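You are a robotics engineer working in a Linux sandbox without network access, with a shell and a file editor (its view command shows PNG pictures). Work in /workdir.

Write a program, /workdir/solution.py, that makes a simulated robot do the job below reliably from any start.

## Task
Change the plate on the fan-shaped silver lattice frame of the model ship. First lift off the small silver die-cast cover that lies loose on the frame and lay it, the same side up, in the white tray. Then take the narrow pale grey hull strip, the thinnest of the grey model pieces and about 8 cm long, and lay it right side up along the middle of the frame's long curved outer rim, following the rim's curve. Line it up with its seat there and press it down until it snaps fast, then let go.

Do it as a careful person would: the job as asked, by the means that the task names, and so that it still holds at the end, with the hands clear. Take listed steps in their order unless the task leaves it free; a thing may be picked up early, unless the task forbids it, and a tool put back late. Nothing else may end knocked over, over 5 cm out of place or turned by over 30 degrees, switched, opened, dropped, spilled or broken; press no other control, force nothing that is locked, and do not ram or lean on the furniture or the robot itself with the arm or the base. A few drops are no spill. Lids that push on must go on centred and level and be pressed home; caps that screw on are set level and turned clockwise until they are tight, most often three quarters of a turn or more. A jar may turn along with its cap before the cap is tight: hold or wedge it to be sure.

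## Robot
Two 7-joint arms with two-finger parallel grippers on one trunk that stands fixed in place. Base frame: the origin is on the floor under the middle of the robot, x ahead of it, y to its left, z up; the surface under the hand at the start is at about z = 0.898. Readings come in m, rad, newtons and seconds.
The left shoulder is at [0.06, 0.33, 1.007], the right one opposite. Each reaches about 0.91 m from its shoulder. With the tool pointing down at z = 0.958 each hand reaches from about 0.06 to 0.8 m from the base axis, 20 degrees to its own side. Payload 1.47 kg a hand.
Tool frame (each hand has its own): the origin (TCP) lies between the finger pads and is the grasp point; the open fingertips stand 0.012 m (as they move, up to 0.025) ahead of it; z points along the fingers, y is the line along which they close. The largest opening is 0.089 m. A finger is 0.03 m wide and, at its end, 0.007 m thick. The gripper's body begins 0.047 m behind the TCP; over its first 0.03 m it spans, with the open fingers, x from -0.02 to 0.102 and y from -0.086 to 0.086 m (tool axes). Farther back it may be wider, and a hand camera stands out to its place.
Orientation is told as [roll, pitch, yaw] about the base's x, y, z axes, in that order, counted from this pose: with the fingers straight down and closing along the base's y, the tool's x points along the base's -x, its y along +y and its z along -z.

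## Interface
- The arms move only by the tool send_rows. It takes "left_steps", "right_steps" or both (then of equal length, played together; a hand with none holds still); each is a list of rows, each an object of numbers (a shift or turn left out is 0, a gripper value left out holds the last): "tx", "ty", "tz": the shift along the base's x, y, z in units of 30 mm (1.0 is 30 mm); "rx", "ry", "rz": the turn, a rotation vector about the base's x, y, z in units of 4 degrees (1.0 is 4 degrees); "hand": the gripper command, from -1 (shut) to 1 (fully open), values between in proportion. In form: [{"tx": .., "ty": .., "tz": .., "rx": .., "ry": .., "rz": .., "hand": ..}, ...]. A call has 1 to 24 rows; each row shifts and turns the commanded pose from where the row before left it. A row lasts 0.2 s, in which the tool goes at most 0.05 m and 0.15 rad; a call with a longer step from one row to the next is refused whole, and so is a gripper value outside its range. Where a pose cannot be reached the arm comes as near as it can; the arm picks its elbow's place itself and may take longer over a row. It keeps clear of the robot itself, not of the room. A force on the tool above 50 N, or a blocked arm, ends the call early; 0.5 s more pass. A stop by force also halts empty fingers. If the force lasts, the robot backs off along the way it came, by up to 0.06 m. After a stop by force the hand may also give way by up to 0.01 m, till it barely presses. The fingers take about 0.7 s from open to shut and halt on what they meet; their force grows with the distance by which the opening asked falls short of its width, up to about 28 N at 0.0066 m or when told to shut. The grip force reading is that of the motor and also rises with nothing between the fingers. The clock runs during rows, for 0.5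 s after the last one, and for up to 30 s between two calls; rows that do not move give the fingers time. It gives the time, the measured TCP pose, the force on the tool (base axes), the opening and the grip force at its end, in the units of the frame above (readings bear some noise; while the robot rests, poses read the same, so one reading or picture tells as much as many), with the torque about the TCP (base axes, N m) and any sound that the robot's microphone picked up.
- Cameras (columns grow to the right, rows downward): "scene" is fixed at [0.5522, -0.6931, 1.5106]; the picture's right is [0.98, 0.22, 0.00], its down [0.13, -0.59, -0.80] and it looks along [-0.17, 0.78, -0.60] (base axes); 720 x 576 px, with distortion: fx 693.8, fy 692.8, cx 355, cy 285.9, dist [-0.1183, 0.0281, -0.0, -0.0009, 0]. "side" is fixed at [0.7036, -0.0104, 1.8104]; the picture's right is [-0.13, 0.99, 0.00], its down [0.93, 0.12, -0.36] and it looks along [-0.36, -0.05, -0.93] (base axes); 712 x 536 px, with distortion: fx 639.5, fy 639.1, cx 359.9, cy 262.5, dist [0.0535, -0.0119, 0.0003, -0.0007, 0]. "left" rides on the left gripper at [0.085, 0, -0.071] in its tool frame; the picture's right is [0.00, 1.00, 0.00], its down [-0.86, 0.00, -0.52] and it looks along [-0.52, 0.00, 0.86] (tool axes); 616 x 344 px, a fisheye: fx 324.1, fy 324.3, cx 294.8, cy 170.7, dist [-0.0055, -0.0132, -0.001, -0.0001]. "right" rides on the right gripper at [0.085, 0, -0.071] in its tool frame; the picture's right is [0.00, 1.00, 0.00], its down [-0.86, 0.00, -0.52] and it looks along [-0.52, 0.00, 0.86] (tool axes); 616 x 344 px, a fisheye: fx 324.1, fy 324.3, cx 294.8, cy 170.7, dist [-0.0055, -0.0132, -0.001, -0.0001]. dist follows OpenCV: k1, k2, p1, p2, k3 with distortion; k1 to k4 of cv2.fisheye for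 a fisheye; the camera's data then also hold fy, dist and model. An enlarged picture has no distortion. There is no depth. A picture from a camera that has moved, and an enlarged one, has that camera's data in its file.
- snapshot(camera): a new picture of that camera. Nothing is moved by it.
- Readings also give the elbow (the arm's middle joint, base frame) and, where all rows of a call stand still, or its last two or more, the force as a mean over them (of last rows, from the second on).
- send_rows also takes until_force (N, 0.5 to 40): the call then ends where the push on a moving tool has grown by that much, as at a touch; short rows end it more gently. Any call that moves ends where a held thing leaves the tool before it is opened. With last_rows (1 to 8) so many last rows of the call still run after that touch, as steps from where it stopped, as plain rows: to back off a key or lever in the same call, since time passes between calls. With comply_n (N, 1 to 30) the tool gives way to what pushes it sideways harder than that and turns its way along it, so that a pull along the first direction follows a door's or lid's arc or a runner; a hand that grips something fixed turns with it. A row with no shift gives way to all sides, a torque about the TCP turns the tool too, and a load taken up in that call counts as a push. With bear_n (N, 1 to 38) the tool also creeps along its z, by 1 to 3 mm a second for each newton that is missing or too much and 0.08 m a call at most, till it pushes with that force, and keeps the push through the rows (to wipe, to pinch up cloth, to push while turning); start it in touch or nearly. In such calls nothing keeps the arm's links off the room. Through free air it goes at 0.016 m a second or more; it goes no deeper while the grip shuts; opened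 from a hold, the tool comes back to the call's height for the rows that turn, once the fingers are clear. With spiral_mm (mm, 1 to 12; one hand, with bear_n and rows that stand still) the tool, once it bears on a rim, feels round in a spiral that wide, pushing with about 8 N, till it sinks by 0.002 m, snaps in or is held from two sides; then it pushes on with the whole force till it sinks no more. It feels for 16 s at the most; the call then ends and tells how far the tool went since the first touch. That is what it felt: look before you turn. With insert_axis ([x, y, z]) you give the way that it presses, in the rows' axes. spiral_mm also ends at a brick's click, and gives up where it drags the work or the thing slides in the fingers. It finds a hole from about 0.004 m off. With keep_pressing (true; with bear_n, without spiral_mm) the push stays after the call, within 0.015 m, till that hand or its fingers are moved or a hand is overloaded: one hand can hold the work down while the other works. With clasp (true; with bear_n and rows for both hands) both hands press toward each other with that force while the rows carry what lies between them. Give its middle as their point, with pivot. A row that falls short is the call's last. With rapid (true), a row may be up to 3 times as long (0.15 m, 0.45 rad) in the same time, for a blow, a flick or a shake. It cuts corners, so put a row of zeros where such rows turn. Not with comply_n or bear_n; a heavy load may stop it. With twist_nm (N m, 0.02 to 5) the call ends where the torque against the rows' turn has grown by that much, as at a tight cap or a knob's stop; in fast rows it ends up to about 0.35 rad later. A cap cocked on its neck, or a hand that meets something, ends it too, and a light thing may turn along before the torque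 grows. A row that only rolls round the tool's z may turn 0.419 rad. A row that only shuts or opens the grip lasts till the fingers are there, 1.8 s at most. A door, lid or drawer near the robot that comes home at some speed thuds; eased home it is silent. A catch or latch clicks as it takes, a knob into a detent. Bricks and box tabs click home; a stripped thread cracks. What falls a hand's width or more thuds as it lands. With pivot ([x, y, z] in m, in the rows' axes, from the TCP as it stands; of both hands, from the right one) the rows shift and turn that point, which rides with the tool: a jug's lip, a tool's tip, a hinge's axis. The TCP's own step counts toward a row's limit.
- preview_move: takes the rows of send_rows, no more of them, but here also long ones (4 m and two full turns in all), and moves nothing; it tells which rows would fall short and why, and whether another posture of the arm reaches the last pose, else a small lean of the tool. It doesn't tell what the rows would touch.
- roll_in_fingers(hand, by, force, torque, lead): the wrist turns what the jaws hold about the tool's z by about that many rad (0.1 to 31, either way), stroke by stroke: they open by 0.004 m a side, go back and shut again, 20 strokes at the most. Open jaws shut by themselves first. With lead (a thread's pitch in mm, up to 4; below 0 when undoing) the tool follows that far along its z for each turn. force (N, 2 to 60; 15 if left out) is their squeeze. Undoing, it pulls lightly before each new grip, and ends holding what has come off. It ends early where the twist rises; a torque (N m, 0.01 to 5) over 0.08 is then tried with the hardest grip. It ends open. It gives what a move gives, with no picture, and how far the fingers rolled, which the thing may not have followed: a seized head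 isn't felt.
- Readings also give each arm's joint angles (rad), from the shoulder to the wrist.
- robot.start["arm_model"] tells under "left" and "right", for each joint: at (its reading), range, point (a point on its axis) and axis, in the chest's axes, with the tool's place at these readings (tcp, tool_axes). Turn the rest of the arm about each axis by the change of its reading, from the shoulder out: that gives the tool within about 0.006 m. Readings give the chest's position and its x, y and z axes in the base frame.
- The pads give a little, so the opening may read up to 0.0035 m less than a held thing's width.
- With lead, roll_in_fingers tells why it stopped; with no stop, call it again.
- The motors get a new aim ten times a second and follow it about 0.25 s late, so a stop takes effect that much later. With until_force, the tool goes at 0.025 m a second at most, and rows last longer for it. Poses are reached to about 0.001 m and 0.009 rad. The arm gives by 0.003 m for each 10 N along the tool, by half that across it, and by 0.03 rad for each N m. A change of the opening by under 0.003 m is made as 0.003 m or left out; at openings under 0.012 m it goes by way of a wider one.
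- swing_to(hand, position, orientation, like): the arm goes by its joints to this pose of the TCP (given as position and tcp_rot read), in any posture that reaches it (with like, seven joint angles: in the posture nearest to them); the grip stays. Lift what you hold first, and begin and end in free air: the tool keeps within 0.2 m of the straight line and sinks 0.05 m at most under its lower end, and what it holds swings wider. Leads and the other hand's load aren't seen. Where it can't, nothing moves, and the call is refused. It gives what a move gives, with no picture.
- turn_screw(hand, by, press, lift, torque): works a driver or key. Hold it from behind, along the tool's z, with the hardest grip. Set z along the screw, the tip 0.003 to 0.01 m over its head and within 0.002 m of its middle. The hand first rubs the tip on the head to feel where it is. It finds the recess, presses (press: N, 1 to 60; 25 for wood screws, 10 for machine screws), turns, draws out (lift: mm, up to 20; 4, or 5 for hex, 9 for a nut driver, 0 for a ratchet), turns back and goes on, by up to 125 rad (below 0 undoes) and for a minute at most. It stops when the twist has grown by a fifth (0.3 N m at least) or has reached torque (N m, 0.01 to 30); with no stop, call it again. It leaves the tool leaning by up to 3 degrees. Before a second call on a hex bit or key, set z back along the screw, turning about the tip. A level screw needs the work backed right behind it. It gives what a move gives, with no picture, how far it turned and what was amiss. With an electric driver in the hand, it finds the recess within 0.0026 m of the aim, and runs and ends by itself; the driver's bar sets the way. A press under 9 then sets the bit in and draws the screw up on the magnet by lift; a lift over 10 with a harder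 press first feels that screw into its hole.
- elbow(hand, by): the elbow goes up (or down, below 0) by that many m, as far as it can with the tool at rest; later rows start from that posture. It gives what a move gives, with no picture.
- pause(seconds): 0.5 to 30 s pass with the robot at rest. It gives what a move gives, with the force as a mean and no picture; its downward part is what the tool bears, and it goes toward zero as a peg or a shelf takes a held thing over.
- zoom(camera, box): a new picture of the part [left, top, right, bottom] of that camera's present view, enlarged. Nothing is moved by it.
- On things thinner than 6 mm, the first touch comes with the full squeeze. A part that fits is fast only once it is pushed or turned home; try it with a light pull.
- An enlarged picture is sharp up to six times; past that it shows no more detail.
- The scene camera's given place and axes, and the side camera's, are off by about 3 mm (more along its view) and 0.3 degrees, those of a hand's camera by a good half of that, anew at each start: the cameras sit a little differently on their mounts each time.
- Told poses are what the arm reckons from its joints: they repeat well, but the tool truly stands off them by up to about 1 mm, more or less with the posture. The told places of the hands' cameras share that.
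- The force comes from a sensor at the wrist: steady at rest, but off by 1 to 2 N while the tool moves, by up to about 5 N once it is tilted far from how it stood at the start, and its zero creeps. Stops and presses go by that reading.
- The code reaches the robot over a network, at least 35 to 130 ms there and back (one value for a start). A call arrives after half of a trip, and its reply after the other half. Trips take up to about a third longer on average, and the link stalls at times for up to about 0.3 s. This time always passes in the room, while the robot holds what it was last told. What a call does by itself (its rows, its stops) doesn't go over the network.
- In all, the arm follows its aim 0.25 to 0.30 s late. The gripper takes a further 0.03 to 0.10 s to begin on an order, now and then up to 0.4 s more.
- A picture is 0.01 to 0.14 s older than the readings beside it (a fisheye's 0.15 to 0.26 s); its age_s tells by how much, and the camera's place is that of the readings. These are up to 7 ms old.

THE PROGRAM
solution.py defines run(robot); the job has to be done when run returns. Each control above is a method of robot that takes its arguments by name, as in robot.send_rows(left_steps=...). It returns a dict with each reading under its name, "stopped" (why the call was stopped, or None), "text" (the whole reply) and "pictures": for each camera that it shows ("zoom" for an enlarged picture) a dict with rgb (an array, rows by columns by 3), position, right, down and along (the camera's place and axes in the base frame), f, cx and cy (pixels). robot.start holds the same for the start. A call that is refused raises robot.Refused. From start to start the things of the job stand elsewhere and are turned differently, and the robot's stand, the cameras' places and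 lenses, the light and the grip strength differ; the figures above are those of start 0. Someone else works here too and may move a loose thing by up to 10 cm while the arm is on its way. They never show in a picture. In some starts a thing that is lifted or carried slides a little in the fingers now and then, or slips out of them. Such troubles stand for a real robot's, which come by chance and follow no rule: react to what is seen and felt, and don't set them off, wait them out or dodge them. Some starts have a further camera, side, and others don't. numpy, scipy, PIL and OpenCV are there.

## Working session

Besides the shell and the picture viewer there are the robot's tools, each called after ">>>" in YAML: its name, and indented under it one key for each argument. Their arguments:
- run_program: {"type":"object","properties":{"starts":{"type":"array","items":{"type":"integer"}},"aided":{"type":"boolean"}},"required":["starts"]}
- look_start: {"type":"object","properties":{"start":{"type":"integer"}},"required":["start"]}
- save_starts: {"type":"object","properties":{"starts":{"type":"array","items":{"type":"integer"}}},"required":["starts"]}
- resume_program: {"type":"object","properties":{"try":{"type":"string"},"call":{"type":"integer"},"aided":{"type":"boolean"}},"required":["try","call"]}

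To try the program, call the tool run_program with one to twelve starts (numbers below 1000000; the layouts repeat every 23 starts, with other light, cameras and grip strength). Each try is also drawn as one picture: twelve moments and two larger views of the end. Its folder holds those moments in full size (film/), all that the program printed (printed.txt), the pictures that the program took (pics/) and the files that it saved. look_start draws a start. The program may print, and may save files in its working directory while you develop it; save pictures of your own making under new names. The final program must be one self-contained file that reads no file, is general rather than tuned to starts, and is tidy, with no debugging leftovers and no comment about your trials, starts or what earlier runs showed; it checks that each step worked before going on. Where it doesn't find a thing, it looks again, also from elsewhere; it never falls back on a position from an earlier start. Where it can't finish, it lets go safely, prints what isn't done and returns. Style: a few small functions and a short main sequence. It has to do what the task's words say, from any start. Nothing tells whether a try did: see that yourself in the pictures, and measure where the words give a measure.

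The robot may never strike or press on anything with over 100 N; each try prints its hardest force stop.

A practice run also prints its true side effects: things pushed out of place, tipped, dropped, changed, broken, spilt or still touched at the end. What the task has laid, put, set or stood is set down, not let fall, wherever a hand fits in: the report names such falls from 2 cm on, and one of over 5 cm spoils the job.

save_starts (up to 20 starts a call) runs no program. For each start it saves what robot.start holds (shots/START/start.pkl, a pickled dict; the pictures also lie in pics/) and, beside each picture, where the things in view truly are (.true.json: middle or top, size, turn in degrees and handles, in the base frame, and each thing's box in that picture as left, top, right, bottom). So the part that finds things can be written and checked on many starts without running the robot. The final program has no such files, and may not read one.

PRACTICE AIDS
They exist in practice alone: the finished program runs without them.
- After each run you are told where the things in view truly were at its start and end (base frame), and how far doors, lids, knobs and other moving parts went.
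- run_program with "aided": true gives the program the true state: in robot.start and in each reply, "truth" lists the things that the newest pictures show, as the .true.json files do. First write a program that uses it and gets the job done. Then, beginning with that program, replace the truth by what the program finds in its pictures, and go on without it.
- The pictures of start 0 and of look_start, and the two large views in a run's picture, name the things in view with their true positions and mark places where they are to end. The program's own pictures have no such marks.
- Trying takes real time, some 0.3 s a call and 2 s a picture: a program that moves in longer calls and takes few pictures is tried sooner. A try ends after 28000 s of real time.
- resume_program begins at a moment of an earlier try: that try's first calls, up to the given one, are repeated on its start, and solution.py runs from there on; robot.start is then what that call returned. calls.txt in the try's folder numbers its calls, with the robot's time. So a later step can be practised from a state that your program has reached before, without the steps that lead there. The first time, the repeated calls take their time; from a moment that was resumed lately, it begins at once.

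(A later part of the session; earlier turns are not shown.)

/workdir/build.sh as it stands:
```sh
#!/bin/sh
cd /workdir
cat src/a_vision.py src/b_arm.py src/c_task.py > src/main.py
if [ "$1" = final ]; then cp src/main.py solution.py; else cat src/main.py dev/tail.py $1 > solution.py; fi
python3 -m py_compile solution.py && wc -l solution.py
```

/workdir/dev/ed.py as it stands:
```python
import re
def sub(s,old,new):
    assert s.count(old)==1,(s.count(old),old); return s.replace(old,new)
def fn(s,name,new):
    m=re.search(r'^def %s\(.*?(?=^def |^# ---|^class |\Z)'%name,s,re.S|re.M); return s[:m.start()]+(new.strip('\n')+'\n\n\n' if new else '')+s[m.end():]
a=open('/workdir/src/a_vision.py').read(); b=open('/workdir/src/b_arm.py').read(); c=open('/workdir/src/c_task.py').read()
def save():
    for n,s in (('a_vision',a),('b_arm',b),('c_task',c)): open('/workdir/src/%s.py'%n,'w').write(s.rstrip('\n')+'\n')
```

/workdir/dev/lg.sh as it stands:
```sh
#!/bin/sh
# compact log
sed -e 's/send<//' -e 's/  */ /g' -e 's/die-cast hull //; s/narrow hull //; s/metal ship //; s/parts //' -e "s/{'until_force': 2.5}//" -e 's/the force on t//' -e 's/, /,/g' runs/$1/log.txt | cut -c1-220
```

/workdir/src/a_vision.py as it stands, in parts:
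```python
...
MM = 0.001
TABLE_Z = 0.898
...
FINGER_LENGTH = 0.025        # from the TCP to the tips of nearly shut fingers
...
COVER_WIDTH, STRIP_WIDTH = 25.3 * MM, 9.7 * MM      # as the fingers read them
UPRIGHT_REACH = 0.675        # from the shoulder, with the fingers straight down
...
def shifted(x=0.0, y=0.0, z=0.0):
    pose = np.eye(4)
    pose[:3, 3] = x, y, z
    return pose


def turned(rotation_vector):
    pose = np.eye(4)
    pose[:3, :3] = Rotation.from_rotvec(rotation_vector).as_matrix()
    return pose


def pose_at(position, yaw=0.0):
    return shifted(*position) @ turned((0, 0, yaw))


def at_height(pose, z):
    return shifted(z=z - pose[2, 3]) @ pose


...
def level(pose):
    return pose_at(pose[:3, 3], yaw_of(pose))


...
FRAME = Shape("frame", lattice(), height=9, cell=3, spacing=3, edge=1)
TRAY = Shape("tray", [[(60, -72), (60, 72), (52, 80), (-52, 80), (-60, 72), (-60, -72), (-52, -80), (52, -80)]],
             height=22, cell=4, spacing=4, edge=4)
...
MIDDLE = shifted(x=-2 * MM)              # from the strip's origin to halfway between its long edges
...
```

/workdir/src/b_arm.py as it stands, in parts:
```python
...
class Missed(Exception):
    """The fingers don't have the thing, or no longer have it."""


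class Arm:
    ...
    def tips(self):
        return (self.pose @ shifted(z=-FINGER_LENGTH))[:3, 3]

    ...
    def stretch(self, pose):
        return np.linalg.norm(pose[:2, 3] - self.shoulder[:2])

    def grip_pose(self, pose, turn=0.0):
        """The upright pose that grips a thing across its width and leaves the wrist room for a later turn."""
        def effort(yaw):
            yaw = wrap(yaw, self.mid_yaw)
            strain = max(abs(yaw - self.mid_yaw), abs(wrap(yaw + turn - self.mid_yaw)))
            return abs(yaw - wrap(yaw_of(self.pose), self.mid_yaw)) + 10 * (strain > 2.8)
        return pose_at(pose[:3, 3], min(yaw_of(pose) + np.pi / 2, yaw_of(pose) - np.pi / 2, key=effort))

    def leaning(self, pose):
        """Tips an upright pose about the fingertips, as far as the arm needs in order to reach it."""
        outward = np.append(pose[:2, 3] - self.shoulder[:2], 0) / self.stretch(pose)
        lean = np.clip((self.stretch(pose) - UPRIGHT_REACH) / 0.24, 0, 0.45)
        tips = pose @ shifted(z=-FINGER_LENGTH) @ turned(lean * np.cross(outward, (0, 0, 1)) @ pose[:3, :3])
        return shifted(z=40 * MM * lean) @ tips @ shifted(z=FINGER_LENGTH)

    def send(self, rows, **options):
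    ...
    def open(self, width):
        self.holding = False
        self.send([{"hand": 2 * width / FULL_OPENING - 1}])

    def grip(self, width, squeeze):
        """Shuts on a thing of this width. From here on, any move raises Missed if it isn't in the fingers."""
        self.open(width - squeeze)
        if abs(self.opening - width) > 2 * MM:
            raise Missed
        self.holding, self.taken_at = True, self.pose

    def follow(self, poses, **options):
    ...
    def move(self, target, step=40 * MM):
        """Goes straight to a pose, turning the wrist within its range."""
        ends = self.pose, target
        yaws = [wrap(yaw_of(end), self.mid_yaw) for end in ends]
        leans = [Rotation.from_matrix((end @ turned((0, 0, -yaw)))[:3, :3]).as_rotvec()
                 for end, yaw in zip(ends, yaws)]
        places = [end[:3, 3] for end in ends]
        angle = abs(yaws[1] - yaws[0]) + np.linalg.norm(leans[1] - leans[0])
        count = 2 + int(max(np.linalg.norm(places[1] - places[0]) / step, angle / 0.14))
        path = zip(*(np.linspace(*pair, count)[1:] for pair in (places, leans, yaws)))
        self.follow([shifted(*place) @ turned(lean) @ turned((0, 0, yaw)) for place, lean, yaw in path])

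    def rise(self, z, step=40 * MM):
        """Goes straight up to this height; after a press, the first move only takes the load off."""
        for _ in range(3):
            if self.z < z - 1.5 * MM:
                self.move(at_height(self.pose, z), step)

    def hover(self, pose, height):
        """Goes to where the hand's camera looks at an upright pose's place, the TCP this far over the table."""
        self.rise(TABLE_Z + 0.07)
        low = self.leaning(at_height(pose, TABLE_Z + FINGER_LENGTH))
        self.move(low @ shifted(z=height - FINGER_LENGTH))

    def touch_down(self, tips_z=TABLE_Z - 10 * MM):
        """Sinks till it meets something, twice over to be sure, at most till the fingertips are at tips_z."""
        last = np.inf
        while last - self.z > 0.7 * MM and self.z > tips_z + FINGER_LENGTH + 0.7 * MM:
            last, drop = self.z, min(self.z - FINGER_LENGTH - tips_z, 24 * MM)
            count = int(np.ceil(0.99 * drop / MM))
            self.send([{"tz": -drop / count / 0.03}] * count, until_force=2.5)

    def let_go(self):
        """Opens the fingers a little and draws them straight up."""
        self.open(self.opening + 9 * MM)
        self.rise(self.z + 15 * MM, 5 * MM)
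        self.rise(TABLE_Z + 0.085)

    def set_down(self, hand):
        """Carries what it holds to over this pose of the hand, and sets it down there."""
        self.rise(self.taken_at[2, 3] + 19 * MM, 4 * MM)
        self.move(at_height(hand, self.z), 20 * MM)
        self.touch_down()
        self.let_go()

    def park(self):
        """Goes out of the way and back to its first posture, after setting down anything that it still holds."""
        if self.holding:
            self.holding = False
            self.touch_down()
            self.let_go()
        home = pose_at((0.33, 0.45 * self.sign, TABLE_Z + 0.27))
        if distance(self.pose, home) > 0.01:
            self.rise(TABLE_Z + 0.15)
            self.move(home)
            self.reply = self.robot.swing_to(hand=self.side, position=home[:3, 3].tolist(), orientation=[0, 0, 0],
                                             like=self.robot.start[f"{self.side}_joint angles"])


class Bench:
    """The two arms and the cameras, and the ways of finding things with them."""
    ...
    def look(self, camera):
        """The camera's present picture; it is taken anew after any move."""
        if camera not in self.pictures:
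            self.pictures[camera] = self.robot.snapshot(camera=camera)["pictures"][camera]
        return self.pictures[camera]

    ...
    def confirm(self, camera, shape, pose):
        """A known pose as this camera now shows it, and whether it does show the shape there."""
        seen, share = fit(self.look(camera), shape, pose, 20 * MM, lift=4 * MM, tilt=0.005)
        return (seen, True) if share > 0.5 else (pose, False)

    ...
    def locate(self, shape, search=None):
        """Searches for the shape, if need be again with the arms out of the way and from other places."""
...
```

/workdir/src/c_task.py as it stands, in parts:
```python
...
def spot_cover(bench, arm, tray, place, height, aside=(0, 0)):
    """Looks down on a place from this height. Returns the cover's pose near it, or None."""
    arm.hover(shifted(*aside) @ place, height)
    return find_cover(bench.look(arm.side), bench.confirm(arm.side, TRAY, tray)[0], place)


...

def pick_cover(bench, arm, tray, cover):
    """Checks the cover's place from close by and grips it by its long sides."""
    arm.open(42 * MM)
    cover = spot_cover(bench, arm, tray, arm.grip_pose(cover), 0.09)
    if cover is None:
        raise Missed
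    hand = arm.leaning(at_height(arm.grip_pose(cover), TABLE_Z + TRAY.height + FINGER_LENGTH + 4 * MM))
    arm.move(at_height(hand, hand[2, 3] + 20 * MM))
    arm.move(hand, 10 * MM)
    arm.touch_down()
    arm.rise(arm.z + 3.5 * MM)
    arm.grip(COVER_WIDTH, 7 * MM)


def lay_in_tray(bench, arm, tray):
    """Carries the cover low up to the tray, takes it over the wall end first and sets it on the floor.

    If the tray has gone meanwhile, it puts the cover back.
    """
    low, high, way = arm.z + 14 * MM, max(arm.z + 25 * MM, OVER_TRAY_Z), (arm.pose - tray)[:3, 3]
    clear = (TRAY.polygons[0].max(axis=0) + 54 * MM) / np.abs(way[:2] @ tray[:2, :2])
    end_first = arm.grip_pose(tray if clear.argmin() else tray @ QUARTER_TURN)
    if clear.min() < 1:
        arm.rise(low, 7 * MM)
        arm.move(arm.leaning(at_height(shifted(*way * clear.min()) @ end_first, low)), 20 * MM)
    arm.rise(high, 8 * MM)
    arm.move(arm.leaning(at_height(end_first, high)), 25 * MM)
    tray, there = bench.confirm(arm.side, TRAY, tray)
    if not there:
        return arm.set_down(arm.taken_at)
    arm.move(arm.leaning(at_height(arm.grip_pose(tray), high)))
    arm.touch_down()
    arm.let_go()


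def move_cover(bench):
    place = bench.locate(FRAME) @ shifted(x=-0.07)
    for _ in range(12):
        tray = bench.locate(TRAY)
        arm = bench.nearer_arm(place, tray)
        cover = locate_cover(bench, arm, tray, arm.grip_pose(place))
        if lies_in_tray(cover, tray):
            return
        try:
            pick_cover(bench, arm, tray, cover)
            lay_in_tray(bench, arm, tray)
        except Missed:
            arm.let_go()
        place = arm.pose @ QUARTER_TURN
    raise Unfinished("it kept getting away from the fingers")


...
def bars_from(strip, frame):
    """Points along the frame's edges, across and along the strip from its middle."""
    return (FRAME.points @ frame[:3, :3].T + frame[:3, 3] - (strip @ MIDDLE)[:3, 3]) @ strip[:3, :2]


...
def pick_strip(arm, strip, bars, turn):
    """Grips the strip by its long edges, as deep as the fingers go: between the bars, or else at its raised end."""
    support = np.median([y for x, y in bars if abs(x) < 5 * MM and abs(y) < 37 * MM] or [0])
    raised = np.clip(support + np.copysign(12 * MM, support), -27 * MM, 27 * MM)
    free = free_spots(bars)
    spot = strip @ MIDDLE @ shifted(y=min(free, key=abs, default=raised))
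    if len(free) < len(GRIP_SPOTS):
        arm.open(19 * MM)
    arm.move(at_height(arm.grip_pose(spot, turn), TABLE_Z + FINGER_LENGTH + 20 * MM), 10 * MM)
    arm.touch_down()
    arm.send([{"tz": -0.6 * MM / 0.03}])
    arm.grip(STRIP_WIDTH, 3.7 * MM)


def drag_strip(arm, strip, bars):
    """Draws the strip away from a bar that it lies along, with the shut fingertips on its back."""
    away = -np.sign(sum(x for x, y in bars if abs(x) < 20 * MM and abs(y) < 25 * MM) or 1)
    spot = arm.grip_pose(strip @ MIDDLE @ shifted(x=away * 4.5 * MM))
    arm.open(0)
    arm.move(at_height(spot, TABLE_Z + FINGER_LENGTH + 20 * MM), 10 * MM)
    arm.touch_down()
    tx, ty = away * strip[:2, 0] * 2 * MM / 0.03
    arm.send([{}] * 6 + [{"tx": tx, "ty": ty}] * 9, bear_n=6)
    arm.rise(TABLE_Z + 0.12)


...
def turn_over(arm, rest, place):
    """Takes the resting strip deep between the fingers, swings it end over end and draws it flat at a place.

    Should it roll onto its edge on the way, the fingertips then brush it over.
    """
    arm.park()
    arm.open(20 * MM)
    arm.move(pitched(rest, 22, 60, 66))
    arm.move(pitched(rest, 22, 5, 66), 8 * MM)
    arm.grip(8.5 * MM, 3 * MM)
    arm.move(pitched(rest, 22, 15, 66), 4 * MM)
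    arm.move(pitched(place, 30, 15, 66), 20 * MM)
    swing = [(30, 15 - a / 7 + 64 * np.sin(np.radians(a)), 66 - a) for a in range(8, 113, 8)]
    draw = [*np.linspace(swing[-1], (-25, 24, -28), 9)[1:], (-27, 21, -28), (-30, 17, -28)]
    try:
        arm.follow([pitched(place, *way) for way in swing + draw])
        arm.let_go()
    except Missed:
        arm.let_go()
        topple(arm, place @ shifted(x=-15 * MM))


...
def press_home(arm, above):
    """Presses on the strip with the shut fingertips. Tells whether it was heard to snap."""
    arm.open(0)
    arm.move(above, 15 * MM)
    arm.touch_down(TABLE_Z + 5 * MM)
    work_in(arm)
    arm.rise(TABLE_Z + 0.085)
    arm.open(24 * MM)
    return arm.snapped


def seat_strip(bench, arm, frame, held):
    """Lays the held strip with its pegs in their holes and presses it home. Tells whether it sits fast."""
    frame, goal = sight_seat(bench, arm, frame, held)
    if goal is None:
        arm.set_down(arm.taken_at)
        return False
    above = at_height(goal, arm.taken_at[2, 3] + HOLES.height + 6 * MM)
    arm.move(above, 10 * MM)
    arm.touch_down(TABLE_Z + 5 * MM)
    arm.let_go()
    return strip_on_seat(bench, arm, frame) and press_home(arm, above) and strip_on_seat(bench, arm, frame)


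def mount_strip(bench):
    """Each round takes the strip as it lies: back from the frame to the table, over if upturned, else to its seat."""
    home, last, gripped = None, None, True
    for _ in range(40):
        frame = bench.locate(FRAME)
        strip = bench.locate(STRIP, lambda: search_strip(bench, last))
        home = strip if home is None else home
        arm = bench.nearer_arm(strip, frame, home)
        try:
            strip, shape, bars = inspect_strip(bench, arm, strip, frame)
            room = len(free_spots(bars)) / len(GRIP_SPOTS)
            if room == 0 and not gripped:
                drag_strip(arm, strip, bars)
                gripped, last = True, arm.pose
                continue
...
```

```bash
cd /workdir; python3 - <<'E'
exec(open('dev/ed.py').read())
b=sub(b,'''    """The fingers don't have the thing, or no longer have it."""''','''    """The hand didn't get to the thing, doesn't have it, or no longer has it."""''')
b=sub(b,'''    def leaning(self, pose):
        """Tips an upright pose about the fingertips, as far as the arm needs in order to reach it."""''','''    def leaning(self, pose, spare=0.0):
        """Tips an upright pose about the fingertips, as far as the arm needs to get there with reach to spare."""''')
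b=sub(b,"(self.stretch(pose) - UPRIGHT_REACH)","(self.stretch(pose) + spare - UPRIGHT_REACH)")
b=sub(b,'''        """Goes straight to a pose, turning the wrist within its range."""''','''        """Goes straight to a pose, turning the wrist within its range. Tells whether it got there."""''')
b=sub(b,'''for place, lean, yaw in path])
''','''for place, lean, yaw in path])
        return np.all(np.abs(self.pose - target) < (0.04, 0.04, 0.04, 5 * MM))
''')
b=sub(b,'''        """Goes to where the hand's camera looks at an upright pose's place, the TCP this far over the table."""
        self.rise(TABLE_Z + 0.07)
        low = self.leaning(at_height(pose, TABLE_Z + FINGER_LENGTH))
        self.move(low @ shifted(z=height - FINGER_LENGTH))
''','''        """Goes to where the hand's camera looks at an upright pose's place, the TCP this far over the table.

        If its posture keeps it from getting there, it sets out afresh from its parking place.
        """
        self.rise(TABLE_Z + 0.07)
        low = self.leaning(at_height(pose, TABLE_Z + FINGER_LENGTH), spare=0.4 * (height - 0.05))
        view = low @ shifted(z=height - FINGER_LENGTH)
        if not self.move(view):
            self.park()
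            self.move(view)
''')
b=sub(b,'''    def touch_down(self, tips_z=TABLE_Z - 10 * MM):
        """Sinks till it meets something, twice over to be sure, at most till the fingertips are at tips_z."""
''','''    def touch_down(self, above, step=10 * MM, tips_z=TABLE_Z - 10 * MM):
        """Goes to a pose and sinks till it meets something, twice over to be sure, or till the tips are at tips_z."""
        if not self.move(above, step):
            raise Missed
''')
b=sub(b,'''        self.move(at_height(hand, self.z), 20 * MM)
        self.touch_down()
''','''        self.touch_down(at_height(hand, self.z), 20 * MM)
''')
b=sub(b,'''            self.touch_down()
            self.let_go()
        home''','''            self.touch_down(self.pose)
            self.let_go()
        home''')
b=sub(b,"self.rise(TABLE_Z + 0.15)","self.rise(TABLE_Z + 0.085)")
b=sub(b,'''        """Shuts on a thing of this width. From here on, any move raises Missed if it isn't in the fingers."""
        self.open(width - squeeze)
        if abs(self.opening - width) > 2 * MM:
            raise Missed
        self.holding, self.taken_at = True, self.pose
''','''        """Shuts on a thing of this width and tells whether it has it. If so, moves raise Missed once it is lost."""
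        self.open(width - squeeze)
        self.holding, self.taken_at = abs(self.opening - width) < 2 * MM, self.pose
        return self.holding
''')
b=sub(b,'''    def park(self):''','''    def drag(self, spot, way):
        """Draws a flat thing 18 mm along the table, with the shut fingertips on this spot of its back."""
        self.open(0)
        self.touch_down(at_height(self.grip_pose(spot), TABLE_Z + FINGER_LENGTH + 20 * MM))
        tx, ty = way[:2] / np.linalg.norm(way[:2]) * 2 * MM / 0.03
        self.send([{}] * 6 + [{"tx": tx, "ty": ty}] * 9, bear_n=6)
        self.rise(TABLE_Z + 0.1)

    def park(self):''')
c=fn(c,'pick_cover','''
def pick_cover(bench, arm, tray, frame, cover):
    """Checks the cover's place from close by and grips it by its long sides, over the frame's bars if that will do.

    If it lies on the table so near the frame that a finger can't get down, it is drawn away for the next attempt.
    """
    arm.open(42 * MM)
    cover = spot_cover(bench, arm, tray, arm.grip_pose(cover), 0.09)
    if cover is None:
        raise Missed
    hand = arm.leaning(at_height(arm.grip_pose(cover), TABLE_Z + TRAY.height + FINGER_LENGTH + 4 * MM))
    arm.move(at_height(hand, hand[2, 3] + 20 * MM))
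    for floor in (FRAME.height, -10 * MM):
        arm.touch_down(hand, tips_z=TABLE_Z + floor)
        arm.rise(arm.z + 3.5 * MM)
        if arm.grip(COVER_WIDTH, 7 * MM):
            return
        arm.open(42 * MM)
    if arm.tips[2] > TABLE_Z + FRAME.height and np.linalg.norm(bars_from(cover, frame), axis=1).min() < 35 * MM:
        arm.drag(cover, (cover - frame @ shifted(x=-0.09))[:3, 3])
    raise Missed
''')
c=sub(c,'''    arm.move(arm.leaning(at_height(arm.grip_pose(tray), high)))
    arm.touch_down()
''','''    arm.touch_down(arm.leaning(at_height(arm.grip_pose(tray), high)), 40 * MM)
''')
c=sub(c,'''    place = bench.locate(FRAME) @ shifted(x=-0.07)
''','''    frame = bench.locate(FRAME)
    place = frame @ shifted(x=-0.07)
''')
c=sub(c,"pick_cover(bench, arm, tray, cover)\n","pick_cover(bench, arm, tray, frame, cover)\n")
c=sub(c,'''    arm.move(at_height(arm.grip_pose(spot, turn), TABLE_Z + FINGER_LENGTH + 20 * MM), 10 * MM)
    arm.touch_down()
    arm.send([{"tz": -0.6 * MM / 0.03}])
    arm.grip(STRIP_WIDTH, 3.7 * MM)
''','''    arm.touch_down(at_height(arm.grip_pose(spot, turn), TABLE_Z + FINGER_LENGTH + 20 * MM))
    arm.send([{"tz": -0.6 * MM / 0.03}])
    if not arm.grip(STRIP_WIDTH, 3.7 * MM):
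        raise Missed
''')
c=fn(c,'drag_strip','''
def drag_strip(arm, strip, bars):
    """Draws the strip away from a bar that it lies along."""
    away = -np.sign(sum(x for x, y in bars if abs(x) < 20 * MM and abs(y) < 25 * MM) or 1)
    arm.drag(strip @ MIDDLE @ shifted(x=away * 4.5 * MM), away * strip[:3, 0])
''')
c=sub(c,'''    arm.grip(8.5 * MM, 3 * MM)
''','''    if not arm.grip(8.5 * MM, 3 * MM):
        raise Missed
''')
c=sub(c,'''    arm.move(above, 15 * MM)
    arm.touch_down(TABLE_Z + 5 * MM)
''','''    arm.touch_down(above, 15 * MM, TABLE_Z + 5 * MM)
''')
c=sub(c,'''    arm.move(above, 10 * MM)
    arm.touch_down(TABLE_Z + 5 * MM)
''','''    arm.touch_down(above, tips_z=TABLE_Z + 5 * MM)
''')
save()
E
cat > dev/x_coverat.py <<'E'

_lay=lay_in_tray
def _run(robot):
    global lay_in_tray
    bench=Bench(robot)
    frame=bench.locate(FRAME)
    spots=[(20,0,0),(30,20,10),(0,20,-38),(8,-20,90),(-10,0,60),(25,0,45),(45,0,90)]
    def lay(bench,arm,tray):
        if not spots: return _lay(bench,arm,tray)
        x,y,a=spots.pop(0)
        f=level(bench.confirm(arm.side,FRAME,frame)[0])
        print('## put at',x,y,a)
        arm.rise(TABLE_Z+0.055,4*MM)
        arm.move(at_height(arm.grip_pose(frame@pose_at((x*MM,y*MM,0),np.radians(a))),TABLE_Z+0.055),10*MM)
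        arm.move(at_height(arm.pose,TABLE_Z+0.040),4*MM)
        arm.let_go()
    lay_in_tray=lay
    try: move_cover(bench)
    except Unfinished as t: print('Not done',t)
    for arm in bench.arms: arm.park()
    bench.look('scene')
E
./build.sh dev/x_coverat.py
```

```text
887 solution.py
```

>>> run_program:
  starts: [2]
  aided: true

```text
start 2: the program ran to its end; ended at 341 s after 281 calls; force stops 0; side effects: none; picture: runs/068_start2/film.png
truly, at the start (base frame, m): die-cast hull cover middle [0.421, -0.193, 0.912], turned -90.0 degrees; parts tray top [0.67, -0.05, 0.903], turned -90.0 degrees; metal ship frame middle [0.39, -0.192, 0.903], turned -90.0 degrees; narrow hull strip middle [0.399, 0.148, 0.899], turned -90.0 degrees; starboard frame screw middle [0.309, -0.236, 0.913], turned to -0.0 degrees (shut 0.0, open 3240.0); port frame screw middle [0.309, -0.148, 0.913], turned to -0.0 degrees (shut 0.0, open 3240.0); tweezers middle [0.646, 0.08, 0.905], turned -21.0 degrees; tweezers leg middle [0.641, 0.088, 0.905], turned to -0.0 degrees (shut 0.0, open 5.0); phone middle [0.645, 0.243, 0.906], turned -96.0 degrees; parts tray middle [0.67, -0.05, 0.91], turned -90.0 degrees; remote number 9 key middle [0.701, 0.16, 0.917], slid to -0.0 (shut 0.0, open 0.001); measuring cup middle [0.714, 0.11, 0.916], turned -90.0 degrees; remote number 8 key middle [0.704, 0.17, 0.917], slid to -0.0 (shut 0.0, open 0.001); remote number 6 key middle [0.711, 0.157, 0.917], slid to -0.0 (shut 0.0, open 0.001); remote number 7 key middle [0.707, 0.181, 0.917], slid to -0.0 (shut 0.0, open 0.001); remote number 5 key middle [0.714, 0.167, 0.917], slid to -0.0 (shut 0.0, open 0.001)
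truly, at the end (base frame, m): die-cast hull cover middle [0.671, -0.047, 0.909], turned 89.0 degrees; parts tray top [0.67, -0.05, 0.903], turned -90.0 degrees; metal ship frame middle [0.389, -0.192, 0.903], turned -90.0 degrees; bridge deck middle [0.398, 0.663, 0.907], turned -90.0 degrees; model holder stand middle [0.61, -0.492, 0.93], turned -90.0 degrees; pipette middle [0.593, 0.458, 0.905], turned 8.0 degrees; white charging plug middle [0.577, 0.519, 0.9], turned 180.0 degrees; work light key middle [0.623, 0.493, 0.936], slid to -0.0 (shut 0.0, open 0.001); mixing cup middle [0.631, 0.44, 0.92], turned -50.0 degrees; cable clip middle [0.607, 0.355, 0.906], turned -62.0 degrees; black pigment tub middle [0.584, -0.639, 0.922], turned -90.0 degrees; pocket work light middle [0.643, 0.488, 0.915], turned -90.0 degrees; hand drill grip middle [0.647, -0.491, 0.914], turned -86.0 degrees; narrow hull strip middle [0.399, 0.148, 0.899], turned -90.0 degrees; work light dimmer key middle [0.667, 0.493, 0.936], slid to -0.0 (shut 0.0, open 0.001); pink sanding stick middle [0.651, -0.435, 0.902], turned -28.0 degrees
truly, parts that move: starboard frame screw turns from 0 (shut) to 3240 (open) degrees: -0 at the start, -0 to -0 on the way, 0 at the end; port frame screw turns from 0 (shut) to 3240 (open) degrees: -0 at the start, -0 to -0 on the way, 0 at the end; tweezers leg turns from 0 (shut) to 5 (open) degrees: -0 at the start, -0 to -0 on the way, -0 at the end; remote number 9 key slides from 0 (shut) to 1 (open) mm: -0 at the start, -0 to -0 on the way, -0 at the end; remote number 8 key slides from 0 (shut) to 1 (open) mm: -0 at the start, -0 to -0 on the way, -0 at the end; remote number 6 key slides from 0 (shut) to 1 (open) mm: -0 at the start, -0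 to -0 on the way, -0 at the end; remote number 7 key slides from 0 (shut) to 1 (open) mm: -0 at the start, -0 to -0 on the way, -0 at the end; remote number 5 key slides from 0 (shut) to 1 (open) mm: -0 at the start, -0 to -0 on the way, -0 at the end
slips 0 short 0
```

```bash
cd /workdir; sh dev/lg.sh 068_start2 | grep -E '##|TRUE (cover|frame)|open|drag|find_cover|Not done|SHORT' | sed -e 's/ F=\[[^]]*\]//' | cut -c1-130
```

```text
 TRUE cover ([0.421,-0.193,0.912],-90.0,0)
 TRUE frame ([0.39,-0.192,0.903],-90.0,0)
 3 9.9 R open n=1 p=[329.4,-211.2,1193.2] rot=[0.1,0.0,0.0] op=88.9 g=0 
 find_cover (421.2 -190.3 914.0 | 0.00 0.00 4.00) ['0.96@421,-190','0.58@288,-136','0.52@261,-132']
 6 14.3 R open n=1 p=[406.6,-193.4,1057.7] rot=[0.1,0.0,-90.1] op=42.5 g=0 
 find_cover (423.7 -192.3 914.0 | 0.00 0.00 0.00) ['0.89@424,-192','0.57@304,-110','0.54@353,-149']
 13 23.7 R open n=1 p=[423.6,-192.0,935.0] rot=[0.3,-0.2,-89.8] op=25.4 g=17 
 TRUE cover ([0.424,-0.193,0.912],-91.0,0)
## put at 20 0 0
 TRUE cover ([0.424,-0.194,0.93],-91.0,0)
 TRUE cover ([0.497,-0.195,0.93],-91.0,1)
 TRUE cover ([0.497,-0.194,0.915],-91.0,1)
 18 30.1 R open n=1 p=[497.0,-193.1,938.3] rot=[-0.4,0.1,-90.3] op=33.9 g=0 
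 TRUE cover ([0.502,-0.194,0.903],-81.0,0)
 25 34.4 R open n=1 p=[496.7,-193.0,982.2] rot=[-0.4,0.1,-90.3] op=88.9 g=0 
 find_cover (500.5 -187.4 914.0 | 0.00 0.00 12.00) ['0.99@501,-187','0.53@513,-121','0.51@532,-121']
 28 36.9 R open n=1 p=[496.7,-193.1,1057.8] rot=[-0.1,0.2,-90.3] op=42.5 g=0 
 find_cover (501.5 -184.9 914.0 | 0.00 0.00 12.00) ['0.96@502,-185','0.52@377,-128','0.50@407,-141']
 36 46.6 R open n=1 p=[501.1,-184.8,936.4] rot=[-0.3,0.3,-78.2] op=18.3 g=0 
 37 48.0 R open n=1 p=[501.1,-184.8,936.4] rot=[-0.3,0.3,-78.2] op=42.5 g=0 
 42 56.8 R open n=1 p=[501.5,-184.5,936.0] rot=[0.4,-0.1,-78.2] op=18.3 g=0 
 43 58.0 R open n=1 p=[501.5,-184.5,936.0] rot=[0.4,-0.1,-78.2] op=42.5 g=0 
 44 59.1 R open n=1 p=[501.5,-184.5,936.0] rot=[0.4,-0.1,-78.2] op=0.0 g=23 
 48 68.0 R drag n=15 {'bear_n': 6} p=[519.7,-183.6,933.4] rot=[-0.1,0.2,-77.8] op=0.0 g=22 
 TRUE cover ([0.519,-0.193,0.903],-81.0,0)
 51 70.9 R open n=1 p=[519.6,-184.0,997.3] rot=[-0.2,0.3,-77.7] op=10.1 g=0 
 57 74.7 R open n=1 p=[519.2,-184.1,1012.3] rot=[-0.2,0.3,-77.7] op=88.9 g=0 
 find_cover (518.7 -186.1 914.0 | 0.00 0.00 12.00) ['0.98@519,-186','0.52@537,-107','0.51@513,-113']
 60 77.1 R open n=1 p=[519.5,-184.0,1058.6] rot=[-0.1,-0.2,-77.7] op=42.1 g=0 
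 find_cover (519.7 -186.6 914.0 | 0.00 0.00 12.00) ['0.96@520,-187','0.61@493,-142','0.57@541,-104']
 67 85.9 R open n=1 p=[519.7,-185.5,935.8] rot=[0.0,0.0,-78.2] op=17.9 g=0 
 68 86.9 R open n=1 p=[519.8,-185.4,935.8] rot=[0.0,0.0,-78.2] op=42.1 g=0 
 74 99.1 R open n=1 p=[520.0,-187.7,925.4] rot=[0.1,0.0,-77.7] op=25.0 g=17 
 TRUE cover ([0.521,-0.192,0.903],-79.0,0)
## put at 30 20 10
 TRUE cover ([0.521,-0.192,0.931],-79.0,0)
 TRUE cover ([0.507,-0.178,0.93],-82.0,0)
 TRUE cover ([0.508,-0.178,0.915],-82.0,0)
 79 104.5 R open n=1 p=[507.2,-172.7,938.1] rot=[-0.2,-0.1,-80.3] op=33.9 g=0 
 TRUE cover ([0.502,-0.181,0.903],-90.0,0)
 86 108.9 R open n=1 p=[507.2,-172.8,983.1] rot=[-0.2,-0.1,-80.3] op=88.5 g=0 
 find_cover (499.3 -174.9 914.0 | 0.00 0.00 0.00) ['0.99@499,-175','0.54@507,-98','0.49@535,-92']
 89 111.3 R open n=1 p=[506.5,-172.8,1057.8] rot=[0.0,0.0,-80.2] op=42.5 g=0 
 find_cover (501.8 -173.9 914.0 | 0.00 0.00 0.00) ['0.95@502,-174','0.53@509,-102','0.53@353,-139']
 96 120.6 R open n=1 p=[501.3,-174.1,935.8] rot=[-0.1,0.0,-90.0] op=18.3 g=0 
 97 121.6 R open n=1 p=[501.3,-174.1,935.8] rot=[-0.1,0.0,-90.0] op=42.5 g=0 
102 130.2 R open n=1 p=[502.0,-173.2,935.8] rot=[-0.1,0.0,-90.5] op=18.3 g=0 
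103 131.3 R open n=1 p=[502.0,-173.2,935.9] rot=[-0.1,0.0,-90.5] op=42.5 g=0 
104 132.5 R open n=1 p=[502.0,-173.2,935.9] rot=[-0.1,0.0,-90.5] op=0.0 g=20 
108 141.2 R drag n=15 {'bear_n': 6} p=[520.1,-171.7,933.4] rot=[0.1,0.1,-90.0] op=0.0 g=22 
 TRUE cover ([0.519,-0.179,0.903],-90.0,0)
111 144.0 R open n=1 p=[520.5,-171.6,998.3] rot=[0.1,0.0,-90.0] op=10.1 g=0 
117 147.8 R open n=1 p=[520.3,-171.8,1013.0] rot=[0.1,0.0,-90.0] op=88.9 g=0 
 find_cover (518.3 -172.3 914.0 | 0.00 0.00 4.00) ['0.99@518,-172','0.66@491,-124','0.60@493,-138']
120 150.3 R open n=1 p=[520.1,-172.0,1058.3] rot=[0.1,0.0,-90.0] op=42.5 g=0 
 find_cover (519.3 -172.8 914.0 | 0.00 0.00 0.00) ['0.96@519,-173','0.70@494,-126','0.65@495,-138']
127 159.3 R open n=1 p=[518.9,-172.2,935.3] rot=[0.0,0.0,-90.0] op=18.3 g=0 
128 160.3 R open n=1 p=[518.9,-172.2,935.3] rot=[0.0,0.0,-90.0] op=42.5 g=0 
134 172.3 R open n=1 p=[519.7,-173.0,925.4] rot=[0.0,0.0,-90.0] op=25.0 g=17 
 TRUE cover ([0.52,-0.179,0.903],-91.0,0)
## put at 0 20 -38
 TRUE cover ([0.52,-0.179,0.93],-91.0,0)
 TRUE cover ([0.473,-0.178,0.931],-129.0,0)
 TRUE cover ([0.473,-0.178,0.916],-129.0,0)
139 178.4 R open n=1 p=[476.5,-172.9,938.3] rot=[0.2,0.1,-127.7] op=33.5 g=0 
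 TRUE cover ([0.473,-0.178,0.914],-128.0,2)
 TRUE cover ([0.473,-0.178,0.914],-128.0,3)
146 182.9 R open n=1 p=[476.7,-173.3,982.4] rot=[0.2,0.1,-127.7] op=88.9 g=0 
 find_cover (471.6 -175.3 914.0 | 0.00 0.00 -36.00) ['0.94@472,-175','0.63@458,-151','0.61@485,-85']
149 185.4 R open n=1 p=[476.9,-172.6,1058.9] rot=[0.2,0.2,-127.7] op=42.5 g=0 
 find_cover (469.6 -178.8 914.0 | 0.00 0.00 -36.00) ['0.87@470,-179','0.64@459,-150','0.57@500,-104']
156 195.5 R open n=1 p=[469.2,-178.2,935.8] rot=[0.2,-0.3,-125.7] op=25.4 g=16 
 TRUE cover ([0.471,-0.177,0.914],-128.0,2)
## put at 8 -20 90
 TRUE cover ([0.471,-0.177,0.93],-128.0,2)
 TRUE cover ([0.488,-0.214,0.932],178.0,3)
 TRUE cover ([0.488,-0.214,0.915],178.0,3)
161 201.8 R open n=1 p=[485.1,-212.6,937.5] rot=[0.0,0.1,-179.7] op=34.3 g=0 
 TRUE cover ([0.489,-0.214,0.911],-180.0,12)
168 206.3 R open n=1 p=[484.6,-213.0,982.6] rot=[0.0,0.1,-179.7] op=88.9 g=0 
 find_cover (482.5 -213.6 914.0 | 0.00 0.00 -88.00) ['0.91@483,-214','0.57@366,-130','0.56@447,-235']
171 208.7 R open n=1 p=[484.9,-212.7,1058.2] rot=[-0.1,0.1,-179.7] op=41.7 g=0 
 find_cover (492.5 -212.6 914.0 | 0.00 0.00 -88.00) ['0.82@493,-213','0.81@482,-214','0.59@472,-165']
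178 218.3 R open n=1 p=[491.7,-212.4,936.2] rot=[-0.1,0.2,-177.9] op=25.4 g=17 
 TRUE cover ([0.489,-0.213,0.912],180.0,12)
## put at -10 0 60
 TRUE cover ([0.489,-0.213,0.928],180.0,12)
 TRUE cover ([0.464,-0.192,0.929],148.0,12)
 TRUE cover ([0.466,-0.192,0.915],148.0,4)
183 224.0 R open n=1 p=[467.4,-192.7,937.6] rot=[0.0,0.2,149.8] op=33.9 g=0 
 TRUE cover ([0.465,-0.192,0.913],149.0,6)
190 228.7 R open n=1 p=[467.0,-193.1,982.8] rot=[0.0,0.2,149.8] op=88.9 g=0 
 find_cover (455.8 -187.7 914.0 | 0.00 0.00 -120.00) ['0.93@456,-188','0.51@406,-60','0.45@361,-87']
193 231.2 R open n=1 p=[466.6,-193.1,1058.6] rot=[-0.2,-0.3,149.8] op=42.1 g=0 
 find_cover (456.8 -186.7 914.0 | 0.00 0.00 -120.00) ['0.87@457,-187','0.59@343,-80','0.54@416,-238']
200 240.2 R open n=1 p=[456.5,-186.7,935.6] rot=[-0.1,-0.3,150.3] op=25.7 g=18 
 TRUE cover ([0.465,-0.192,0.913],150.0,6)
## put at 25 0 45
 TRUE cover ([0.464,-0.192,0.93],150.0,6)
 TRUE frame ([0.389,-0.192,0.903],-90.0,0)
 TRUE cover ([0.509,-0.2,0.93],134.0,6)
 TRUE cover ([0.509,-0.2,0.915],134.0,6)
205 245.9 R open n=1 p=[502.3,-192.7,937.5] rot=[0.3,0.2,134.8] op=34.3 g=0 
 TRUE cover ([0.508,-0.202,0.909],131.0,7)
212 250.7 R open n=1 p=[502.4,-192.7,982.7] rot=[0.3,0.2,134.8] op=88.9 g=0 
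 find_cover (501.7 -196.3 914.0 | 0.00 0.00 -140.00) ['0.91@502,-196','0.49@460,-166','0.46@380,-76']
215 253.1 R open n=1 p=[501.5,-192.6,1057.8] rot=[-0.3,0.0,134.8] op=41.7 g=0 
 find_cover (504.2 -198.3 914.0 | 0.00 0.00 -136.00) ['0.79@504,-198','0.59@456,-173','0.57@467,-165']
223 264.0 R open n=1 p=[503.6,-198.7,934.9] rot=[-0.2,0.0,133.9] op=25.4 g=16 
 TRUE cover ([0.507,-0.203,0.909],133.0,7)
## put at 45 0 90
 TRUE cover ([0.508,-0.203,0.927],133.0,7)
 TRUE cover ([0.528,-0.193,0.927],179.0,8)
 TRUE cover ([0.527,-0.193,0.911],179.0,8)
228 269.9 R open n=1 p=[521.7,-192.5,937.5] rot=[-0.2,-0.1,-180.0] op=34.3 g=0 
 TRUE cover ([0.526,-0.192,0.903],177.0,0)
235 274.5 R open n=1 p=[521.4,-192.8,982.5] rot=[-0.2,-0.1,-180.0] op=88.9 g=0 
 find_cover (526.7 -190.3 914.0 | 0.00 0.00 -92.00) ['0.97@527,-190','0.54@524,-165','0.50@497,-139']
238 276.8 R open n=1 p=[521.2,-193.3,1058.1] rot=[0.2,0.0,-179.7] op=42.1 g=0 
 find_cover (527.7 -190.8 914.0 | 0.00 0.00 -92.00) ['0.88@528,-191','0.60@450,-99','0.54@414,-189']
245 285.6 R open n=1 p=[526.9,-190.4,936.0] rot=[0.2,0.1,178.0] op=17.9 g=0 
246 286.6 R open n=1 p=[526.9,-190.4,936.0] rot=[0.2,0.1,178.0] op=42.1 g=0 
252 298.1 R open n=1 p=[527.8,-190.7,925.6] rot=[-0.3,0.1,178.1] op=25.0 g=17 
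 TRUE cover ([0.526,-0.191,0.903],177.0,0)
 TRUE cover ([0.526,-0.191,0.917],177.0,0)
 TRUE cover ([0.55,-0.167,0.917],178.0,1)
 TRUE cover ([0.55,-0.167,0.937],178.0,1)
 TRUE cover ([0.664,-0.052,0.935],178.0,1)
 TRUE cover ([0.671,-0.048,0.937],89.0,0)
 TRUE cover ([0.67,-0.048,0.912],89.0,0)
 TRUE cover ([0.671,-0.047,0.91],89.0,0)
262 316.5 R open n=1 p=[670.8,-48.2,932.0] rot=[-0.2,-0.1,91.0] op=33.9 g=0 
 TRUE cover ([0.671,-0.047,0.909],89.0,0)
276 331.7 R open n=1 p=[330.0,-449.8,1167.7] rot=[0.0,0.0,0.2] op=88.9 g=0 
 find_cover (669.8 -37.6 914.0 | 0.00 0.00 -176.00) ['0.78@670,-38','0.77@770,-141','0.59@761,-165']
```

```bash
cd /workdir; cat > dev/x_fake.py <<'E'

_loc=Bench.locate; _count={}
def _locate(self,shape,search=None):
    p=_loc(self,shape,search); n=_count[shape.name]=_count.get(shape.name,0)+1
    off={('frame',1):(-0.06,-0.07),('tray',1):(0.02,0.09),('frame',2):(-0.06,-0.07),('frame',3):(-0.05,0.08),('strip',1):(-0.07,0.06)}.get((shape.name,n))
    if off: print('## fake',shape.name,off); p=shifted(*off)@p@turned((0,0,0.3))
    return p
Bench.locate=_locate
E
./build.sh dev/x_fake.py
```

```text
874 solution.py
```

>>> run_program:
  starts: [2,5]
  aided: true

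```text
start 2: the program ran to its end; ended at 191 s after 137 calls; force stops 0; side effects: none; picture: runs/069_start2/film.png
truly, at the start (base frame, m): die-cast hull cover middle [0.421, -0.193, 0.912], turned -90.0 degrees; parts tray top [0.67, -0.05, 0.903], turned -90.0 degrees; metal ship frame middle [0.39, -0.192, 0.903], turned -90.0 degrees; narrow hull strip middle [0.399, 0.148, 0.899], turned -90.0 degrees; starboard frame screw middle [0.309, -0.236, 0.913], turned to -0.0 degrees (shut 0.0, open 3240.0); port frame screw middle [0.309, -0.148, 0.913], turned to -0.0 degrees (shut 0.0, open 3240.0); tweezers middle [0.646, 0.08, 0.905], turned -21.0 degrees; tweezers leg middle [0.641, 0.088, 0.905], turned to -0.0 degrees (shut 0.0, open 5.0); phone middle [0.645, 0.243, 0.906], turned -96.0 degrees; parts tray middle [0.67, -0.05, 0.91], turned -90.0 degrees; remote number 9 key middle [0.701, 0.16, 0.917], slid to -0.0 (shut 0.0, open 0.001); measuring cup middle [0.714, 0.11, 0.916], turned -90.0 degrees; remote number 8 key middle [0.704, 0.17, 0.917], slid to -0.0 (shut 0.0, open 0.001); remote number 6 key middle [0.711, 0.157, 0.917], slid to -0.0 (shut 0.0, open 0.001); remote number 7 key middle [0.707, 0.181, 0.917], slid to -0.0 (shut 0.0, open 0.001); remote number 5 key middle [0.714, 0.167, 0.917], slid to -0.0 (shut 0.0, open 0.001)
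truly, at the end (base frame, m): die-cast hull cover middle [0.671, -0.046, 0.909], turned 89.0 degrees; parts tray top [0.67, -0.05, 0.903], turned -90.0 degrees; metal ship frame middle [0.389, -0.192, 0.903], turned -90.0 degrees; starboard frame screw middle [0.309, -0.236, 0.913], turned to 0.0 degrees (shut 0.0, open 3240.0); bridge deck middle [0.398, 0.663, 0.907], turned -90.0 degrees; model holder stand middle [0.61, -0.492, 0.93], turned -90.0 degrees; pipette middle [0.593, 0.458, 0.905], turned 8.0 degrees; white charging plug middle [0.577, 0.519, 0.9], turned 180.0 degrees; work light key middle [0.623, 0.493, 0.936], slid to -0.0 (shut 0.0, open 0.001); mixing cup middle [0.631, 0.44, 0.92], turned -50.0 degrees; cable clip middle [0.607, 0.355, 0.906], turned -62.0 degrees; narrow hull strip middle [0.475, -0.193, 0.909], turned -90.0 degrees; port frame screw middle [0.309, -0.148, 0.913], turned to 0.0 degrees (shut 0.0, open 3240.0); black pigment tub middle [0.584, -0.639, 0.922], turned -90.0 degrees; pocket work light middle [0.643, 0.488, 0.915], turned -90.0 degrees; hand drill grip middle [0.647, -0.491, 0.914], turned -86.0 degrees
truly, parts that move: starboard frame screw turns from 0 (shut) to 3240 (open) degrees: -0 at the start, -0 to -0 on the way, 0 at the end; port frame screw turns from 0 (shut) to 3240 (open) degrees: -0 at the start, -0 to -0 on the way, 0 at the end; tweezers leg turns from 0 (shut) to 5 (open) degrees: -0 at the start, -0 to -0 on the way, -0 at the end; remote number 9 key slides from 0 (shut) to 1 (open) mm: -0 at the start, -0 to -0 on the way, -0 at the end; remote number 8 key slides from 0 (shut) to 1 (open) mm: -0 at the start, -0 to -0 on the way, -0 at the end; remote number 6 key slides from 0 (shut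) to 1 (open) mm: -0 at the start, -0 to -0 on the way, -0 at the end; remote number 7 key slides from 0 (shut) to 1 (open) mm: -0 at the start, -0 to -0 on the way, -0 at the end; remote number 5 key slides from 0 (shut) to 1 (open) mm: -0 at the start, -0 to -0 on the way, -0 at the end
slips 0 short 0

start 5: the program ran to its end; ended at 201 s after 144 calls; force stops 0; side effects: none; picture: runs/069_start5/film.png
truly, at the start (base frame, m): die-cast hull cover middle [0.496, -0.051, 0.912], turned -90.0 degrees; parts tray top [0.67, 0.0, 0.903], turned -90.0 degrees; metal ship frame middle [0.465, -0.05, 0.903], turned -90.0 degrees; narrow hull strip middle [0.399, 0.198, 0.899], turned -90.0 degrees; strip of black tape middle [0.599, -0.161, 0.9], turned -90.0 degrees; tweezers middle [0.646, 0.13, 0.905], turned -21.0 degrees; tweezers leg middle [0.641, 0.138, 0.905], turned to -0.0 degrees (shut 0.0, open 5.0); nipper handle middle [0.661, -0.177, 0.904], turned to -0.0 degrees (shut 0.0, open 16.0); phone middle [0.645, 0.293, 0.906], turned -96.0 degrees; computer mouse middle [0.661, -0.287, 0.918], turned -78.0 degrees; parts tray middle [0.67, 0.0, 0.91], turned -90.0 degrees
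truly, at the end (base frame, m): die-cast hull cover middle [0.67, 0.002, 0.909], turned 89.0 degrees; parts tray top [0.67, 0.0, 0.903], turned -90.0 degrees; metal ship frame middle [0.465, -0.05, 0.903], turned -90.0 degrees; model holder stand middle [0.61, -0.442, 0.93], turned -90.0 degrees; pipette middle [0.593, 0.508, 0.905], turned 8.0 degrees; bridge deck middle [0.398, 0.713, 0.907], turned -90.0 degrees; black pigment tub middle [0.584, -0.589, 0.922], turned -90.0 degrees; cable clip middle [0.607, 0.405, 0.906], turned -62.0 degrees; white charging plug middle [0.577, 0.569, 0.9], turned 180.0 degrees; work light key middle [0.623, 0.543, 0.936], slid to -0.0 (shut 0.0, open 0.001); mixing cup middle [0.631, 0.49, 0.92], turned -50.0 degrees; hand drill grip middle [0.647, -0.441, 0.914], turned -86.0 degrees; pocket work light middle [0.643, 0.538, 0.915], turned -90.0 degrees; lamp remote key middle [0.663, 0.443, 0.922], slid to -0.0 (shut 0.0, open 0.001); work light dimmer key middle [0.667, 0.543, 0.936], slid to -0.0 (shut 0.0, open 0.001); pink sanding stick middle [0.651, -0.385, 0.902], turned -28.0 degrees
truly, parts that move: tweezers leg turns from 0 (shut) to 5 (open) degrees: -0 at the start, -0 to -0 on the way, -0 at the end; nipper handle turns from 0 (shut) to 16 (open) degrees: -0 at the start, -0 to -0 on the way, -0 at the end; port frame screw turns from 0 (shut) to 3240 (open) degrees: -0 at the start, -0 to -0 on the way, 0 at the end; starboard frame screw turns from 0 (shut) to 3240 (open) degrees: -0 at the start, -0 to -0 on the way, 0 at the end; remote number 9 key slides from 0 (shut) to 1 (open) mm: -0 at the start, -0 to -0 on the way, -0 at the end; remote number 6 key slides from 0 (shut) to 1 (open) mm: -0 at the start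, -0 to -0 on the way, -0 at the end; remote number 3 key slides from 0 (shut) to 1 (open) mm: -0 at the start, -0 to -0 on the way, -0 at the end; remote number 2 key slides from 0 (shut) to 1 (open) mm: -0 at the start, -0 to -0 on the way, -0 at the end
slips 0 short 0
```

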